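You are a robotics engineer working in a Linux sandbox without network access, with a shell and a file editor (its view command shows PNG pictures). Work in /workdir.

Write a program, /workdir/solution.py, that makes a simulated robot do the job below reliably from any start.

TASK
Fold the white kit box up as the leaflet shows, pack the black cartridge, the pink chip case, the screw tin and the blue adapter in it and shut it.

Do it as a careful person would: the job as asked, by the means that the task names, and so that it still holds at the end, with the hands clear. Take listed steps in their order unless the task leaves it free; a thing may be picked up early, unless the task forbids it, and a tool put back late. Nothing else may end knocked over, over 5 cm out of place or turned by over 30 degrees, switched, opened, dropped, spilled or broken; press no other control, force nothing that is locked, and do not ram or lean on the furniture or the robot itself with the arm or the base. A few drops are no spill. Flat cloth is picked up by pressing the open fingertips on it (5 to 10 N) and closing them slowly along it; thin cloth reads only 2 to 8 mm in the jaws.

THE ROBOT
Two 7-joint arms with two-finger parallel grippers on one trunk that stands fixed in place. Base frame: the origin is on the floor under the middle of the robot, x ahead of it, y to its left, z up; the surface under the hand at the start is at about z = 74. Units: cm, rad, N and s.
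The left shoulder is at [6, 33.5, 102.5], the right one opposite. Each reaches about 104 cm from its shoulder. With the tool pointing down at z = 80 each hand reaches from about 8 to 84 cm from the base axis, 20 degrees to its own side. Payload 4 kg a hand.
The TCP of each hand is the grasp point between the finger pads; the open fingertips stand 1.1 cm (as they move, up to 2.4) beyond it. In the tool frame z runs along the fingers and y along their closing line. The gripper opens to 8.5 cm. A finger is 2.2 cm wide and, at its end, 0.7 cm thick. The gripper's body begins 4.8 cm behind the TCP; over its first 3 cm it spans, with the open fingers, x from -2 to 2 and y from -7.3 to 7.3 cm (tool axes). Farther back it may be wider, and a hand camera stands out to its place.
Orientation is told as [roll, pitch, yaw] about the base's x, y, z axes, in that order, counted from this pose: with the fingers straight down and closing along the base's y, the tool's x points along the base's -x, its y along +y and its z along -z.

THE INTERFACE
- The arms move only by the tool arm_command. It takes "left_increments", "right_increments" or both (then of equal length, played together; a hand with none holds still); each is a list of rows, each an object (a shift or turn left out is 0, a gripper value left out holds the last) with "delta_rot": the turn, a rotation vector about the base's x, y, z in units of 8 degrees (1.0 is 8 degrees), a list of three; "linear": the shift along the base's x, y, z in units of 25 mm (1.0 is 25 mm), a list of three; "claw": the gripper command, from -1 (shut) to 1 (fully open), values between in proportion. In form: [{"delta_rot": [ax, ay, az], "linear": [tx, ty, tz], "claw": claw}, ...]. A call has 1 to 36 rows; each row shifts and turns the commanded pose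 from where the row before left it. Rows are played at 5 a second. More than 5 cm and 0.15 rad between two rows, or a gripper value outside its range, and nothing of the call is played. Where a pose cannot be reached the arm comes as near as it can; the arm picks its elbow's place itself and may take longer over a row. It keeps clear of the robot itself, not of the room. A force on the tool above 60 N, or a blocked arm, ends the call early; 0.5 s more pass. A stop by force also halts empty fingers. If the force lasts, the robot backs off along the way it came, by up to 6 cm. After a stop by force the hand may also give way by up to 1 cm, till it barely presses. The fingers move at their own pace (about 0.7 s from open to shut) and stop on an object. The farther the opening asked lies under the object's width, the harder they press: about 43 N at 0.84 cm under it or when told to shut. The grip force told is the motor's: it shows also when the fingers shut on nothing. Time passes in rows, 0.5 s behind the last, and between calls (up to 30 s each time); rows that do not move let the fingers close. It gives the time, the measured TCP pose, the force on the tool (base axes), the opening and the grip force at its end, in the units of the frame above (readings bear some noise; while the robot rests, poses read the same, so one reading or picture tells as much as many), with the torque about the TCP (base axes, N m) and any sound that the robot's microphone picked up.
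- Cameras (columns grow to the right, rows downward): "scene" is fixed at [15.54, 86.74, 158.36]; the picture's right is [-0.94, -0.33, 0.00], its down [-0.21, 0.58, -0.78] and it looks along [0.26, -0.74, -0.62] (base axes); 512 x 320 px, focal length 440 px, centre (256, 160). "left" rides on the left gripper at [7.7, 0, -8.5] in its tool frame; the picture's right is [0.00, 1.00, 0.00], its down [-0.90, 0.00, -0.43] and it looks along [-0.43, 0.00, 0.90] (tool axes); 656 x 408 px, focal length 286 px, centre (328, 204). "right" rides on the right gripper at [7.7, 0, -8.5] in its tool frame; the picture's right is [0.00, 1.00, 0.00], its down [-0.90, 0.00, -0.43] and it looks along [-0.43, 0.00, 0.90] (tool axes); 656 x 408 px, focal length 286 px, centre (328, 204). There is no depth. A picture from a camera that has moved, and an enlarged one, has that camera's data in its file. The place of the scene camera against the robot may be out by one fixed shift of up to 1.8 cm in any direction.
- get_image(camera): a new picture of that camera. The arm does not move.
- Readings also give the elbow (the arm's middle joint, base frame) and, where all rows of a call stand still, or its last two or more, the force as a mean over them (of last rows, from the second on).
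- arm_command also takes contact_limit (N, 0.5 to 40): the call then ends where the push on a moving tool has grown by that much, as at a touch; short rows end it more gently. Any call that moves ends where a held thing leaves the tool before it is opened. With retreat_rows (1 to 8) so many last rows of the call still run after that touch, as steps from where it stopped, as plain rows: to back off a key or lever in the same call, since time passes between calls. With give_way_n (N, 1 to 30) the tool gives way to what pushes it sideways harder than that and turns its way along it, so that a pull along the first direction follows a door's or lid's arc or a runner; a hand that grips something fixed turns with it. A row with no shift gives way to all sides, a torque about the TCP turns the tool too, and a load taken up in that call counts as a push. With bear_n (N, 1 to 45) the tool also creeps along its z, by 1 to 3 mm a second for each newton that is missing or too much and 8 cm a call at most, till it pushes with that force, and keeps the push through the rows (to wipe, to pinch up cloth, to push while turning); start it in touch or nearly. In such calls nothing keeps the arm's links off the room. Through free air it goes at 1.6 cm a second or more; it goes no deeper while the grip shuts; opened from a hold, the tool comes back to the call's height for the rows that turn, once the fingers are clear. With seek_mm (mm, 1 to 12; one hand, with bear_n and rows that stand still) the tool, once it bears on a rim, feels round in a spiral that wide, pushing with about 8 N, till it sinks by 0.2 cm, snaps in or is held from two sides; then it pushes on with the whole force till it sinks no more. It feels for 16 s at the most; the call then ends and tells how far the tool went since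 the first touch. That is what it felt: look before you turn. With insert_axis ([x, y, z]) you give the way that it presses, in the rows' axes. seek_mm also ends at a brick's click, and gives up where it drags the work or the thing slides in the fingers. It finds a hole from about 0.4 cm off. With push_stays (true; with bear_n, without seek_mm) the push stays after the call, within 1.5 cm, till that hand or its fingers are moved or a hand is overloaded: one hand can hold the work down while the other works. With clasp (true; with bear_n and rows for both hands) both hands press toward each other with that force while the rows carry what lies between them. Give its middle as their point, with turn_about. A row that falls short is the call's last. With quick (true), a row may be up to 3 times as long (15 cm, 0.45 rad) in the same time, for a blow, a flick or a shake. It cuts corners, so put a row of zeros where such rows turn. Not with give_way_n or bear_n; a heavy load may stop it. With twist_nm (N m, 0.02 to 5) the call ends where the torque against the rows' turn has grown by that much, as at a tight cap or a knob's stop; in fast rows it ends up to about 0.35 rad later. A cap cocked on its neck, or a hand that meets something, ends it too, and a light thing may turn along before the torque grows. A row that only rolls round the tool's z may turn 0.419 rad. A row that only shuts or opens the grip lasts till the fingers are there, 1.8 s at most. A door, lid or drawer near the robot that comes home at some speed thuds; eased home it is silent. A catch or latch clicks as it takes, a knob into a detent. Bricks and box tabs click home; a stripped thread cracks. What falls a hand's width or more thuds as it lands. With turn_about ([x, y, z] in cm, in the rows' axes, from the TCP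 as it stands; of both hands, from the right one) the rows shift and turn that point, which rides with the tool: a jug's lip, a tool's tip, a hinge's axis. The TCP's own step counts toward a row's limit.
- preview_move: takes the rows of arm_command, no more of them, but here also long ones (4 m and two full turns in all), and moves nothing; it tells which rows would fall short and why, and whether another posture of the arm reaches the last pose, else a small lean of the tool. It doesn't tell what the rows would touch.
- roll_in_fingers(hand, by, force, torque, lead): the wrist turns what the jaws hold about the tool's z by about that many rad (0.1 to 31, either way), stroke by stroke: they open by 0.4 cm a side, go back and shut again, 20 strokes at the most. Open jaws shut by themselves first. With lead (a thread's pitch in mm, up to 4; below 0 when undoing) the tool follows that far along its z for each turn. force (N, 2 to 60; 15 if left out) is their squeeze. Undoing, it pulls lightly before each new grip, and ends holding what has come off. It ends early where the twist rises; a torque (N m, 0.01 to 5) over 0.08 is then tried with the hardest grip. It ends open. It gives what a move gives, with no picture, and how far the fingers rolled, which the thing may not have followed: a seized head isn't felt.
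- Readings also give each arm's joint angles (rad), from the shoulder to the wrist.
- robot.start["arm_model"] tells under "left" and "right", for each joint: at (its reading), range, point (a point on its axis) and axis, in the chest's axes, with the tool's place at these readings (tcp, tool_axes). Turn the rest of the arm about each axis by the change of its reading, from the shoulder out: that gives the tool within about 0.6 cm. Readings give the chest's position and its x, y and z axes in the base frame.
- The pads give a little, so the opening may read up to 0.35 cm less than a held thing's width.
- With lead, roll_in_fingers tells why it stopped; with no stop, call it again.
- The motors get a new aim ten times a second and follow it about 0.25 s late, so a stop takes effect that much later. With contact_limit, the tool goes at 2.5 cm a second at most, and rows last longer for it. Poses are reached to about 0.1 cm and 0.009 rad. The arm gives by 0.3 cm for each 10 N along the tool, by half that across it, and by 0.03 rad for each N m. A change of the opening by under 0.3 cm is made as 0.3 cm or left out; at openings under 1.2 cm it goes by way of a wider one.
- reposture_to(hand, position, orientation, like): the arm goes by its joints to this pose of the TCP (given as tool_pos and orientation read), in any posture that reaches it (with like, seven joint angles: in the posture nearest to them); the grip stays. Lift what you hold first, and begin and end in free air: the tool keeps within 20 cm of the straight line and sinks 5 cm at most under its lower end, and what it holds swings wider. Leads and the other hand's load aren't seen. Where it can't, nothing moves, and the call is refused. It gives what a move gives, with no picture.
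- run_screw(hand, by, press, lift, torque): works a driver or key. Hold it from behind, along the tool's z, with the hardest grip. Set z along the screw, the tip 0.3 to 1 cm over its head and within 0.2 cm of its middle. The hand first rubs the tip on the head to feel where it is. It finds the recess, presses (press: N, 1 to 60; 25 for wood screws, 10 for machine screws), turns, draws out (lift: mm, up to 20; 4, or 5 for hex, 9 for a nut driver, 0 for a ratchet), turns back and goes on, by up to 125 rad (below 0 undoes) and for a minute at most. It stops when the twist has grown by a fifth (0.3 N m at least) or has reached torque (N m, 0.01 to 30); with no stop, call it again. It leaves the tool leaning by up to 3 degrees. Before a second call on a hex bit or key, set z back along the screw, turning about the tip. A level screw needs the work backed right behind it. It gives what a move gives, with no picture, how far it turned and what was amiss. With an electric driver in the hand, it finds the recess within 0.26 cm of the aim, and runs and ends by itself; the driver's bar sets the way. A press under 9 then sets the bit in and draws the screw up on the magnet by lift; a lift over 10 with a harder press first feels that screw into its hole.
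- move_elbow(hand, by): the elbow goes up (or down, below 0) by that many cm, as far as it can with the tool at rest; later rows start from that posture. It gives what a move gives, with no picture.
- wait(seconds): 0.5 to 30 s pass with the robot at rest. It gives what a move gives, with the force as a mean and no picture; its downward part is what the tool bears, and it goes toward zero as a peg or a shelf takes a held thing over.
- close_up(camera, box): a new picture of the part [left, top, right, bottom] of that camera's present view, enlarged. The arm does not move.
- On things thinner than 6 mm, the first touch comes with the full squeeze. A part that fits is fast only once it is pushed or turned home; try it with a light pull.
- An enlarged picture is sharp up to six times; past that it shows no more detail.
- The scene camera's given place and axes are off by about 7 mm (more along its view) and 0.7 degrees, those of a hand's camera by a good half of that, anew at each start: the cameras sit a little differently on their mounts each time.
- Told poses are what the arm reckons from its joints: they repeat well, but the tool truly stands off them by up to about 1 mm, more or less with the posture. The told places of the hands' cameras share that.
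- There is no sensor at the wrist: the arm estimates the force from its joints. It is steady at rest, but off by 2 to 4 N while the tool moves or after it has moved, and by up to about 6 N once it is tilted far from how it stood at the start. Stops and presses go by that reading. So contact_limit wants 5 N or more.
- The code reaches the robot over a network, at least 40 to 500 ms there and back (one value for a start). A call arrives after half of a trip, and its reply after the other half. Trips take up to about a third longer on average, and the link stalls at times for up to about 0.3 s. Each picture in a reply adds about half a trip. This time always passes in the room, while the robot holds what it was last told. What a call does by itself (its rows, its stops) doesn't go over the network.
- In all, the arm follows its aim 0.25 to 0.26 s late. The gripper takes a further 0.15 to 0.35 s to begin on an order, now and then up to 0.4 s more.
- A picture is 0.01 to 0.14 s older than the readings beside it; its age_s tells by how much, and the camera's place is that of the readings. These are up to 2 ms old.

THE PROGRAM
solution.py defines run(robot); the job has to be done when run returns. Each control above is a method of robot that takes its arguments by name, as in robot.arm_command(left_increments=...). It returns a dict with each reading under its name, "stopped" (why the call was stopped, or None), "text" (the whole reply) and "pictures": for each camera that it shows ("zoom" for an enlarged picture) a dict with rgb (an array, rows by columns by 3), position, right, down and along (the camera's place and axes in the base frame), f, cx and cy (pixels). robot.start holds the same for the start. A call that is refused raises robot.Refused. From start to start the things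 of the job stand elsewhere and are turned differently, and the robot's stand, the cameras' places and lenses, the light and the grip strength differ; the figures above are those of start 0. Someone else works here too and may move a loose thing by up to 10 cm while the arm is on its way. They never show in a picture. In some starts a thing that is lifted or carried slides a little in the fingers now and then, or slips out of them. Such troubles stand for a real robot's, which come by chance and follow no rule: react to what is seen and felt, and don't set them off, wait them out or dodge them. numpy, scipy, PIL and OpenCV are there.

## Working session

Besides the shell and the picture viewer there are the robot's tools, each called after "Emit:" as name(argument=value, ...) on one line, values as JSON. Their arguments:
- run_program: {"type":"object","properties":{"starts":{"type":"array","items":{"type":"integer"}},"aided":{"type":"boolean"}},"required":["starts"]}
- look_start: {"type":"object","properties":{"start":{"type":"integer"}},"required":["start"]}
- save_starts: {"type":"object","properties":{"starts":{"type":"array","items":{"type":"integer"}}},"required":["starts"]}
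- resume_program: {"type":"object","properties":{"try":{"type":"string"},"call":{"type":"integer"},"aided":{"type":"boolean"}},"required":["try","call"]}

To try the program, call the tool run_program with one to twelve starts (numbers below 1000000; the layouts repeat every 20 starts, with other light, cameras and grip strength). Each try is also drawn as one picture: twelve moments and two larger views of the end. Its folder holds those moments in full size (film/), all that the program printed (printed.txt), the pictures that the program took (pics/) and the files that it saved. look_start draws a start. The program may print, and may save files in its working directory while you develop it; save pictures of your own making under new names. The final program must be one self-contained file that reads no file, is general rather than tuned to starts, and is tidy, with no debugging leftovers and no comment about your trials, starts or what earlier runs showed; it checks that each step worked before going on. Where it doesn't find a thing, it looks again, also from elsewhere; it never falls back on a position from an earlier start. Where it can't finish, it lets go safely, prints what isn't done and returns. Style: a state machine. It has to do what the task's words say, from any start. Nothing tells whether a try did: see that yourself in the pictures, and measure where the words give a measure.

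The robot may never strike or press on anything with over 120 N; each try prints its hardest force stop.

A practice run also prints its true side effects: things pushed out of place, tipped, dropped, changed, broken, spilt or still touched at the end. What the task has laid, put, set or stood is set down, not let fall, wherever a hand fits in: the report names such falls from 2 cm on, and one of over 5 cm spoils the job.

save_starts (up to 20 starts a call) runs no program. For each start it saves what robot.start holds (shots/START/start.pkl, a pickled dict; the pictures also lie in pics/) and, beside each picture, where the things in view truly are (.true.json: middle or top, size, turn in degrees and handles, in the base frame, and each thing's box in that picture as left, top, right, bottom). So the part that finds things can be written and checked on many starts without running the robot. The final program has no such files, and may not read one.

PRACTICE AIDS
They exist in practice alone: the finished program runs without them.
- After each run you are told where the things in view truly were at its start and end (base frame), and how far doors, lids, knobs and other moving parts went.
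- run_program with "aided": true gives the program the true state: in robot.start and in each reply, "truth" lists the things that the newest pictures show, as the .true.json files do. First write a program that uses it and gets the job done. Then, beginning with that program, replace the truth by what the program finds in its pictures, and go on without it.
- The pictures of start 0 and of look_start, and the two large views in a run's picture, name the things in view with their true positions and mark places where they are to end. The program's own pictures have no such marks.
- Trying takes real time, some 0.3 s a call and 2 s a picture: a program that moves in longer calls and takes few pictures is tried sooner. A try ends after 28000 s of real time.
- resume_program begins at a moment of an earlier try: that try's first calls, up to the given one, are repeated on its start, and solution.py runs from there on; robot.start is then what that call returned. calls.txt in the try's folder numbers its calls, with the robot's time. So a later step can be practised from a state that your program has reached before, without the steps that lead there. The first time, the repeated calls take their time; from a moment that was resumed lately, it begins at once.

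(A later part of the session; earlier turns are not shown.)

Emit:
resume_program(try="053_start26", call=87, aided=true)

```text
start 26: the program ran to its end; ended at 277 s after 46 calls; force stops 0; side effects: none; picture: runs/058_start26/film.png
truly, at the start (base frame, cm): white kit box middle [41.1, 6.1, 74.2], turned 16.0 degrees; black cartridge middle [61.6, 12.4, 74.9], turned 52.0 degrees; white kit box inside top [41.1, 6.3, 74.3], turned 16.0 degrees; pink chip case middle [57.3, 26.7, 75.0], turned 61.0 degrees; screw tin middle [68.5, -22.0, 75.0], turned -26.0 degrees; blue adapter middle [51.4, -30.3, 74.8], turned 10.0 degrees; white kit box inner wall middle [45.1, -7.9, 74.2], turned to 0.0 degrees (shut 90.0, open 0.0); white kit box wall top middle [44.4, -5.5, 74.2], turned to 0.0 degrees (shut 90.0, open 0.0); white kit box front wall middle [43.7, -3.1, 74.2], turned to -0.0 degrees (shut 90.0, open 0.0); white kit box right front ear middle [54.2, -0.4, 74.2], turned to -0.0 degrees (shut 90.0, open 0.0); white kit box back wall middle [38.5, 15.3, 74.2], turned to -0.1 degrees (shut 90.0, open 0.0); white kit box right back ear middle [48.9, 18.2, 74.2], turned to 0.0 degrees (shut 90.0, open 0.0); white kit box lid middle [36.1, 24.0, 74.1], turned to 0.1 degrees (shut 90.0, open 0.0); white kit box right side middle [51.5, 9.0, 74.2], turned to -0.0 degrees (shut 90.0, open 0.0); white kit box right lid wing middle [45.4, 27.0, 74.1], turned to 0.0 degrees (shut 90.0, open 0.0); white kit box left front ear middle [33.4, -6.3, 74.2], turned to -0.0 degrees (shut 90.0, open 0.0)
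truly, at the end (base frame, cm): white kit box middle [41.9, 4.9, 74.1], turned 15.0 degrees; black cartridge middle [61.6, 12.4, 74.9], turned 52.0 degrees; white kit box inside top [41.8, 5.0, 74.3], turned 15.0 degrees; pink chip case middle [57.3, 26.7, 75.0], turned 61.0 degrees; screw tin middle [68.5, -22.0, 75.0], turned -26.0 degrees; white kit box right back ear middle [46.0, 13.6, 76.3], turned to 83.2 degrees (shut 90.0, open 0.0); white kit box left back ear middle [33.8, 10.5, 76.3], turned to 79.7 degrees (shut 90.0, open 0.0); white kit box wall top middle [43.7, -2.0, 78.5], turned to 82.0 degrees (shut 90.0, open 0.0); white kit box back wall middle [39.4, 14.1, 74.2], turned to 0.2 degrees (shut 90.0, open 0.0); white kit box front wall middle [43.8, -2.3, 76.3], turned to 89.4 degrees (shut 90.0, open 0.0); white kit box inner wall middle [43.6, -1.6, 76.4], turned to 97.0 degrees (shut 90.0, open 0.0); white kit box right side middle [50.3, 7.1, 76.3], turned to 88.7 degrees (shut 90.0, open 0.0); white kit box left side middle [33.5, 2.6, 76.3], turned to 88.7 degrees (shut 90.0, open 0.0); white kit box right front ear middle [49.5, -0.4, 76.4], turned to 89.5 degrees (shut 90.0, open 0.0); white kit box left front ear middle [37.9, -3.5, 76.4], turned to 89.5 degrees (shut 90.0, open 0.0); white kit box lid middle [37.0, 22.9, 74.2], turned to -0.2 degrees (shut 90.0, open 0.0)
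truly, parts that move: white kit box inner wall turns from 90 (shut) to 0 (open) degrees: 0 at the start, 0 to 108.9 on the way, 97 at the end; white kit box wall top turns from 90 (shut) to 0 (open) degrees: 0 at the start, 0 to 91.1 on the way, 82 at the end; white kit box front wall turns from 90 (shut) to 0 (open) degrees: -0 at the start, -0.1 to 90.6 on the way, 89.4 at the end; white kit box right front ear turns from 90 (shut) to 0 (open) degrees: -0 at the start, -0 to 104.1 on the way, 89.5 at the end; white kit box back wall turns from 90 (shut) to 0 (open) degrees: -0.1 at the start, -0.1 to 0.8 on the way, 0.2 at the end; white kit box right back ear turns from 90 (shut) to 0 (open) degrees: 0 at the start, 0 to 83.3 on the way, 83.2 at the end; white kit box lid turns from 90 (shut) to 0 (open) degrees: 0.1 at the start, -0.2 to 0.1 on the way, -0.2 at the end; white kit box right side turns from 90 (shut) to 0 (open) degrees: -0 at the start, -0 to 89.1 on the way, 88.7 at the end
calls 46 clock 276.2
```

```bash
cd /workdir && cut -c1-150 runs/058_start26/log.txt | sed -n '10,34p' | sed -E 's/ (fl|fr|SL|SR)=[0-9]+//g'
```

```text
#11 L[4.5 0.0 0.55|11 2 29] R[-17.7 0.1 -0.02|-10 -1 4] 
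#12 L[4.3 -0.0 0.55|16 2 29] R[-17.7 0.1 -0.01|-20 0 5] 
#13 L[4.3 -0.0 0.56|12 2 28] R[-16.5 0.1 3.67|-9 -2 2]  F=6 T=23 I=14
#14 L[4.3 -0.0 0.57|5 1 26] R[-18.8 0.1 -0.02|2 0 2]  F=0 T=7 I=0
#15 L[4.3 -0.0 0.56|13 2 29] R[-17.6 0.1 -0.02|-11 -1 4] 
#16 L[4.3 -0.0 0.56|13 2 28] R[-15.6 -0.0 2.43|-5 -2 4]  T=34 I=26
#17 L[4.3 -0.0 0.56|10 2 28] R[-13.2 0.1 3.82|-4 -1 -0]  F=11 T=56
#18 L[4.3 -0.0 0.57|8 2 27] R[-10.6 0.1 5.63|-3 -1 1]  F=41 T=61 I=21
#19 L[4.3 -0.0 0.57|5 2 29] R[-6.5 0.1 5.74|-1 -2 3]  F=84 T=57
#20 L[4.3 -0.0 0.57|5 2 28] R[-6.0 0.1 5.47|1 -2 6]  F=88
#21 L[4.3 -0.0 0.57|5 2 28] R[-5.8 0.1 4.81|2 3 12]  T=69
#22 L[4.3 -0.0 0.57|4 2 28] R[-3.1 0.2 2.02|3 -1 2]  F=87 T=77 I=60
#23 L[4.3 -0.0 0.55|-4 5 36] R[-4.2 0.1 0.70|5 -1 1]  F=88 T=91 I=68
#24 L[4.4 -0.0 0.57|-8 5 34] R[-4.4 0.2 0.73|11 -0 -0]  T=89 I=72
#25 L[4.4 -0.0 0.58|-13 4 33] R[-4.9 0.1 0.82|16 -2 -0]  T=78 I=90
#26 L[4.6 -0.1 0.59|-16 4 33] R[-5.6 0.1 0.94|17 -2 1]  T=70 I=109
#27 L[4.8 -0.2 0.58|-16 2 32] R[-5.7 0.2 0.93|22 -1 1]  T=73 I=107
#28 L[5.0 -0.2 0.60|-16 2 33] R[-5.8 0.2 0.91|29 -0 2] 
#29 L[4.9 -0.2 0.54|10 0 38] R[-4.4 0.2 0.73|0 -0 -2]  T=75 I=104
#30 L[4.9 -0.2 0.58|-7 2 34] R[-5.8 0.1 0.75|10 -2 1] 
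#31 L[4.9 -0.2 0.58|-11 2 33] R[-5.8 0.2 0.76|19 -2 -1] 
#32 L[4.9 -0.2 0.59|-15 2 32] R[-5.8 0.2 0.78|27 -5 0] 
#33 L[5.0 -0.3 0.60|-16 1 32] R[-6.1 0.3 0.88|27 -4 0]  box(41.8 5.7 0.2 y105 t1)
#34 L[5.0 -0.3 0.54|11 -1 38] R[-4.4 0.2 0.76|0 -1 -0] 
#35 L[5.0 -0.3 0.58|-8 1 34] R[-6.2 0.2 0.76|7 -2 -0] 
```

```bash
cd /workdir; wc -l src/*.py; cat build; cat src/1_base.py src/2_arms.py
```

```text
    66 src/1_base.py
   258 src/2_arms.py
   136 src/3_box.py
   592 src/4_eyes.py
   248 src/5_plan.py
   235 src/6_stance.py
   319 src/7_job.py
   101 src/dev.py
    32 src/stub.py
  1987 total
#!/bin/bash
# ./build final | stub | dev  [extra file]
cd /workdir
case $1 in
 final) cat src/[1-7]_*.py > solution.py;;
 stub) (cat src/[1-35-7]_*.py; echo "VERBOSE=${V:-0}; STOP=None"; cat src/stub.py src/dev.py $2) > solution.py;;
 dev) (cat src/[1-7]_*.py; echo "VERBOSE=${V:-0}; STOP=None"; cat src/dev.py $2) > solution.py;;
esac
python3 -m py_compile solution.py && python3 -c "import solution"
"""Fold the flat kit box, pack its four parts and shut it.

Lengths are in cm, angles in degrees, heights above the table. The box frame has its origin
in the middle of the box's floor, u toward the lid and v to the left of that.

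A hand's pose is (x, y, z, azimuth, lean, gap): where its fingertips are, the direction in which
its camera stands out, how far its body leans that way, and how far the fingers are open.
"""
from contextlib import suppress
from itertools import product

import cv2
import numpy as np
from scipy.spatial.transform import Rotation

TABLE = 74.0
HANDS = ('left', 'right')
SIDE = {'left': 1, 'right': -1}
OTHER = {'left': 'right', 'right': 'left'}


class Trouble(Exception):
    """A step did not go as it should."""


def sin(degrees):
    return np.sin(np.radians(degrees))


def cos(degrees):
    return np.cos(np.radians(degrees))


def heading(degrees):
    return np.stack([cos(degrees), sin(degrees)], -1)


def bearing(vector):
    return np.degrees(np.arctan2(vector[..., 1], vector[..., 0]))


def wrap(degrees, period=360):
    return (degrees + period / 2) % period - period / 2


def length(vector):
    return np.linalg.norm(vector, axis=-1)


def placed(pose, points):
    """Points of the frame (x, y, turn) in the base frame; any further coordinate stays."""
    pose, points = np.asarray(pose, float), np.asarray(points, float)
    c, s = cos(pose[..., 2]), sin(pose[..., 2])
    u, v = points[..., 0], points[..., 1]
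    x, y = pose[..., 0] + c * u - s * v, pose[..., 1] + s * u + c * v
    rest = [np.broadcast_to(points[..., k], x.shape) for k in range(2, points.shape[-1])]
    return np.stack([x, y] + rest, -1)


def local(pose, points):
    """Base-frame points (x, y) in the frame (x, y, turn)."""
    pose = np.asarray(pose, float)
    offset = np.asarray(points, float)[..., :2] - pose[..., :2]
    return placed(pose * [0, 0, -1], offset)


# ------------------------------------------------------------------------------------ the arms

FINGER = 1.1            # half the width of a finger
FULL_GAP = 8.5
TIP_TO_WRIST = 33.35
UPPER_ARM, FOREARM = 42.1, 31.4
SHOULDER = {hand: np.array([6.0, 33.5 * SIDE[hand], 102.5 - TABLE]) for hand in HANDS}
TOOL_DOWN = np.diag([-1.0, 1.0, -1.0])
ELBOW_SWING = np.array([-0.55, 0, -1, 0, 0.75, 0, -0.6])    # how the joints turn as an elbow swings outward


def tool_axes(azimuth, lean):
    c, s, cl, sl = cos(azimuth), sin(azimuth), cos(lean), sin(lean)
    return np.array([[cl * c, s, -sl * c], [cl * s, -c, -sl * s], [-sl, 0.0, -cl]])


def tip_beyond_tcp(gap):
    return np.sqrt(5.75 ** 2 - (gap / 2 - 0.56) ** 2) - 3.32


def tool_up(pose):
    azimuth, lean = pose[..., 3], pose[..., 4]
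    return np.stack([sin(lean) * cos(azimuth), sin(lean) * sin(azimuth), cos(lean)], -1)


def wrist_of(pose):
    return pose[..., :3] + TIP_TO_WRIST * tool_up(pose)


def elbow_of(hand, pose):
    """Where the elbow settles for a pose: above the line to the wrist and a little outward."""
    span = wrist_of(pose) - SHOULDER[hand]
    distance = length(span)[..., None]
    along = span / distance
    foot = np.minimum((distance ** 2 + UPPER_ARM ** 2 - FOREARM ** 2) / (2 * distance), UPPER_ARM)
    out = np.array([0.0, 0.3 * SIDE[hand], 1.0])
    out = out - (along @ out)[..., None] * along
    return SHOULDER[hand] + foot * along + np.sqrt(UPPER_ARM ** 2 - foot ** 2) * out / length(out)[..., None]


def strain(hand, pose):
    """0 for a pose that the arm takes with ease; it grows as the arm nears its limits."""
    wrist = wrist_of(pose)
    distance = length(wrist - SHOULDER[hand])
    forearm = elbow_of(hand, pose) - wrist
    bend = np.degrees(np.arccos(np.clip(np.sum(forearm * tool_up(pose), -1) / length(forearm), -1, 1)))
    excess = [distance - 69.5, 27.5 - distance, (bend - 106) / 3, 15 - length(wrist[..., :2])]
    return np.maximum(excess, 0).sum(0)


def room_between(poses):
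    """How near the middle lines of the two arms come to each other, with the hands in these poses."""
    joints = {hand: (SHOULDER[hand], elbow_of(hand, pose), wrist_of(pose), pose[..., :3]) for hand, pose in poses.items()}
    rooms = []
    for hand, (_, elbow, wrist, _) in joints.items():
        other = joints[OTHER[hand]]
        for point, (start, end) in product((wrist, (wrist + elbow) / 2), zip(other, other[1:])):
            share = np.sum((point - start) * (end - start), -1) / length(end - start) ** 2
            rooms.append(length(point - start - np.clip(share, 0, 1)[..., None] * (end - start)))
    return np.min(rooms, 0)


def roll_room(hand, pose):
    """How far the hand is from the end of its roll, where its camera points at the elbow."""
    return np.abs(wrap(pose[..., 3] - bearing(elbow_of(hand, pose) - wrist_of(pose))))


def within_reach(hand, pose):
    """The pose, drawn toward the shoulder at the same height if it lies too far out."""
    span = wrist_of(pose) - SHOULDER[hand]
    share = min(np.sqrt(72 ** 2 - span[2] ** 2) / length(span[:2]), 1)
    return pose + np.r_[(share - 1) * span[:2], 0, 0, 0, 0]


def altered(pose, **values):
    pose = np.array(pose, float)
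    for key, value in values.items():
        pose[('x', 'y', 'z', 'azimuth', 'lean', 'gap').index(key)] = value
    return pose


class Arms:
    """Moves the fingertips along straight lines and keeps track of what has been commanded."""

    def __init__(self, robot):
        self.robot = robot
        self.reading = robot.start
        self.pose, self.sent = {}, {}
        self.missed = {hand: [] for hand in HANDS}      # poses at which a hand fell short
        self.clicks = 0
        for hand in HANDS:
            self.adopt_reading(hand, min(self.gap(hand), FULL_GAP))

    def gap(self, hand):
        return float(self.reading[hand + '_grip_width'])

    def force(self, hand):
        return np.array(self.reading[hand + '_force'], float)

    def tcp(self, hand):
        axes = Rotation.from_euler('xyz', self.reading[hand + '_orientation']).as_matrix() @ TOOL_DOWN
        return np.array(self.reading[hand + '_tool_pos']) - [0, 0, TABLE], axes

    def tip(self, hand):
        point, axes = self.tcp(hand)
        return point + axes[:, 2] * tip_beyond_tcp(self.gap(hand))

    def strain(self, hand, pose):
        """A pose's strain, and more of it near where this hand has fallen short before."""
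        offsets = [length(wrist_of(pose) - wrist_of(missed)) + 0.05 * np.abs(wrap(pose[..., 3] - missed[3]))
                   for missed in self.missed[hand]]
        return strain(hand, pose) + sum(5 * np.maximum(1 - offset / 14, 0) for offset in offsets)

    def adopt_reading(self, hand, gap):
        point, axes = self.sent[hand] = self.tcp(hand)
        azimuth = np.degrees(np.arctan2(axes[0, 1], -axes[1, 1]))
        lean = np.degrees(np.arcsin(-axes[2, 0]))
        self.pose[hand] = np.r_[point + axes[:, 2] * tip_beyond_tcp(gap), azimuth, lean, gap]

    def row_to(self, hand, pose):
        axes = tool_axes(pose[3], pose[4])
        point = pose[:3] - axes[:, 2] * tip_beyond_tcp(pose[5])
        last_point, last_axes = self.sent[hand]
        self.pose[hand], self.sent[hand] = pose, (point, axes)
        turn = np.degrees(Rotation.from_matrix(axes @ last_axes.T).as_rotvec())
        return {'linear': ((point - last_point) / 2.5).tolist(), 'delta_rot': (turn / 8).tolist(),
                'claw': float(np.clip(2 * pose[5] / FULL_GAP - 1, -1, 1))}

    def move(self, paths, step=3.0, dwell=0.0, touch=None, turn=8.0, exact=True):
        """Lead each hand through its list of poses, by `step` cm and `turn` degrees a row.

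        The lists are played together. With `touch` (N) the move ends at a contact and returns True.
        Unless it has to be `exact`, it may also end where a hand falls short of a pose.
        """
        last = {hand: self.pose[hand] for hand in paths}
        track = []
        for index in range(max(len(path) for path in paths.values())):
            change = {}
            for hand, path in paths.items():
                change[hand] = np.array(path[min(index, len(path) - 1)], float) - last[hand]
                change[hand][3] = wrap(change[hand][3])
            count = max(max(length(c[:3]) / step, length(c[3:5]) / turn, 1) for c in change.values())
            count = int(np.ceil(count - 1e-6))
            track += [{hand: last[hand] + change[hand] * k / count for hand in paths} for k in range(1, count + 1)]
            last = track[-1]
        track += [last] * int(round(5 * dwell))
        options = {'contact_limit': touch} if touch else {}
        for first in range(0, len(track), 36):
            rows = {hand + '_increments': [self.row_to(hand, poses[hand]) for poses in track[first:first + 36]]
                    for hand in paths}
            if self.play(rows, options, exact):
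                return True
        return False

    def play(self, rows, options, exact):
        hands = [hand for hand in HANDS if hand + '_increments' in rows]
        try:
            self.reading = self.robot.arm_command(**rows, **options)
        except self.robot.Refused as refusal:
            for hand in hands:
                self.adopt_reading(hand, self.pose[hand][5])
            raise Trouble(f'a move was refused ({refusal})')
        text, stopped = self.reading['text'], self.reading['stopped']
        self.clicks += sum(line.count('click') for line in text.splitlines() if line.startswith('heard'))
        short = [hand for hand in hands if f'{hand} hand out of reach' in text]
        for hand in hands if stopped or short else ():
            self.adopt_reading(hand, self.pose[hand][5])
        if short and exact:
            self.missed[short[0]].append(self.pose[short[0]])
            raise Trouble(f'the {short[0]} hand could not reach its pose')
        if stopped and not options:
            raise Trouble(f'a move was stopped ({stopped})')
        return bool(stopped or short)

    def lower(self, goals, touch=10):
        """Go down slowly to these poses, at which nothing should touch the hands."""
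        if self.move({hand: [goal] for hand, goal in goals.items()}, step=0.5, dwell=0.2, touch=touch):
            raise Trouble('a hand met something on its way down')

    def set_gap(self, hand, gap):
        self.move({hand: [altered(self.pose[hand], gap=gap)]}, dwell=0.8)

    def lift(self, height, hands=HANDS):
        """Draw the hands straight up; one after the other where the arms are in each other's way."""
        for group in [hands] + 2 * [[hand] for hand in hands]:
            low = [hand for hand in group if self.pose[hand][2] < height - 0.3]
            if low:
                self.move({hand: [altered(self.pose[hand], z=height)] for hand in low}, step=3.0, exact=False)
                self.catch_up(low)
        if min(self.pose[hand][2] for hand in hands) < 7:
            raise Trouble('a hand cannot be lifted clear')

    def catch_up(self, hands):
        """Go on from where these free hands are, if that is not where they were sent."""
        for hand in hands:
            if length(self.tcp(hand)[0] - self.sent[hand][0]) > 0.3:
                self.adopt_reading(hand, self.pose[hand][5])

    def swing_elbow_out(self, hand):
        """Take an elbow that points inward out of the other arm's way, with the hand staying where it is."""
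        joints = np.array(self.reading[hand + '_joint angles'])
        if joints[2] > -0.25:
            like = joints + (joints[2] + 0.6) * ELBOW_SWING
            with suppress(self.robot.Refused):
                self.reading = self.robot.reposture_to(hand=hand, position=self.reading[hand + '_tool_pos'],
                                                       orientation=self.reading[hand + '_orientation'], like=like.tolist())
                self.adopt_reading(hand, self.pose[hand][5])

    def last_joint(self, hand, goal, turn):
        """The angle that the hand's last joint will have when it has gone to a pose with this turn."""
        elbow = np.array(self.reading[hand + '_elbow']) - [0, 0, TABLE]
        swing = wrap(bearing(elbow_of(hand, goal) - wrist_of(goal)) - bearing(elbow - wrist_of(self.pose[hand])))
        return np.degrees(self.reading[hand + '_joint angles'][6]) - SIDE[hand] * (turn - swing)

    def roll_to(self, hand, goal):
        """The turn that brings the hand to a pose without passing the end of its last joint."""
        turn = wrap(goal[3] - self.pose[hand][3])
        joint = self.last_joint(hand, goal, turn)
        return turn - SIDE[hand] * (wrap(joint - 12) + 12 - joint)

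    def waiting_pose(self, hand, poses, height):
        """An easy pose for this hand that leaves the other one room to go through these poses."""
        now, side = self.pose[hand], SIDE[hand]
        aside = max(np.max(side * np.array(poses)[:, 1]) + 32, side * now[1], 10)
        pose = altered(now, x=np.clip(now[0], 36, 52), y=side * aside, z=max(now[2], height), lean=0)
        joint = self.last_joint(hand, pose, 0)
        return altered(pose, azimuth=now[3] + side * (joint - np.clip(joint, -120, 120)))

    def make_way(self, hand, poses):
        """Take the other hand out of the way if this one would come near it in these poses."""
        other = OTHER[hand]
        goal = self.waiting_pose(other, poses, self.pose[other][2])
        if abs(goal[1] - self.pose[other][1]) > 3:
            self.move({other: [goal]}, step=4.4)

    def travel(self, goals, height, middle):
        """Bring the hands over to new poses at a safe height, turning them on their own sides.

        `middle` is the y that divides these sides. A hand without a goal waits on its side.
        """
        self.lift(height)
        goals = {hand: within_reach(hand, np.array(goal, float)) for hand, goal in goals.items()}
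        paths = {}
        for hand in HANDS:
            now, side = self.pose[hand], SIDE[hand]
            goal = goals[hand] if hand in goals else self.waiting_pose(hand, [(0, middle), goals[OTHER[hand]][:2]], height)
            turn = self.roll_to(hand, goal)
            start, end = (np.array([np.clip(pose[0], 36, 56), side * max(side * middle + 22, side * pose[1]),
                                    max(pose[2], height), now[3] + turned, 0, goal[5]])
                          for pose, turned in ((now, np.clip(turn, -15, 15)), (goal, turn)))
            near = abs(turn) < 20 and length(goal[:2] - now[:2]) < 8
            paths[hand] = [] if near else list(np.linspace(start, end, 4)) if hand in goals else [goal]
            paths[hand] += [goal]
        self.move(paths, step=4.4, dwell=0.2, exact=False)
        self.catch_up(HANDS)
        if any(length(self.pose[hand][:3] - goal[:3]) > 1 or abs(wrap(self.pose[hand][3] - goal[3])) > 10
               for hand, goal in goals.items()):
            self.move({hand: [path[-1]] for hand, path in paths.items()}, dwell=0.2)
```

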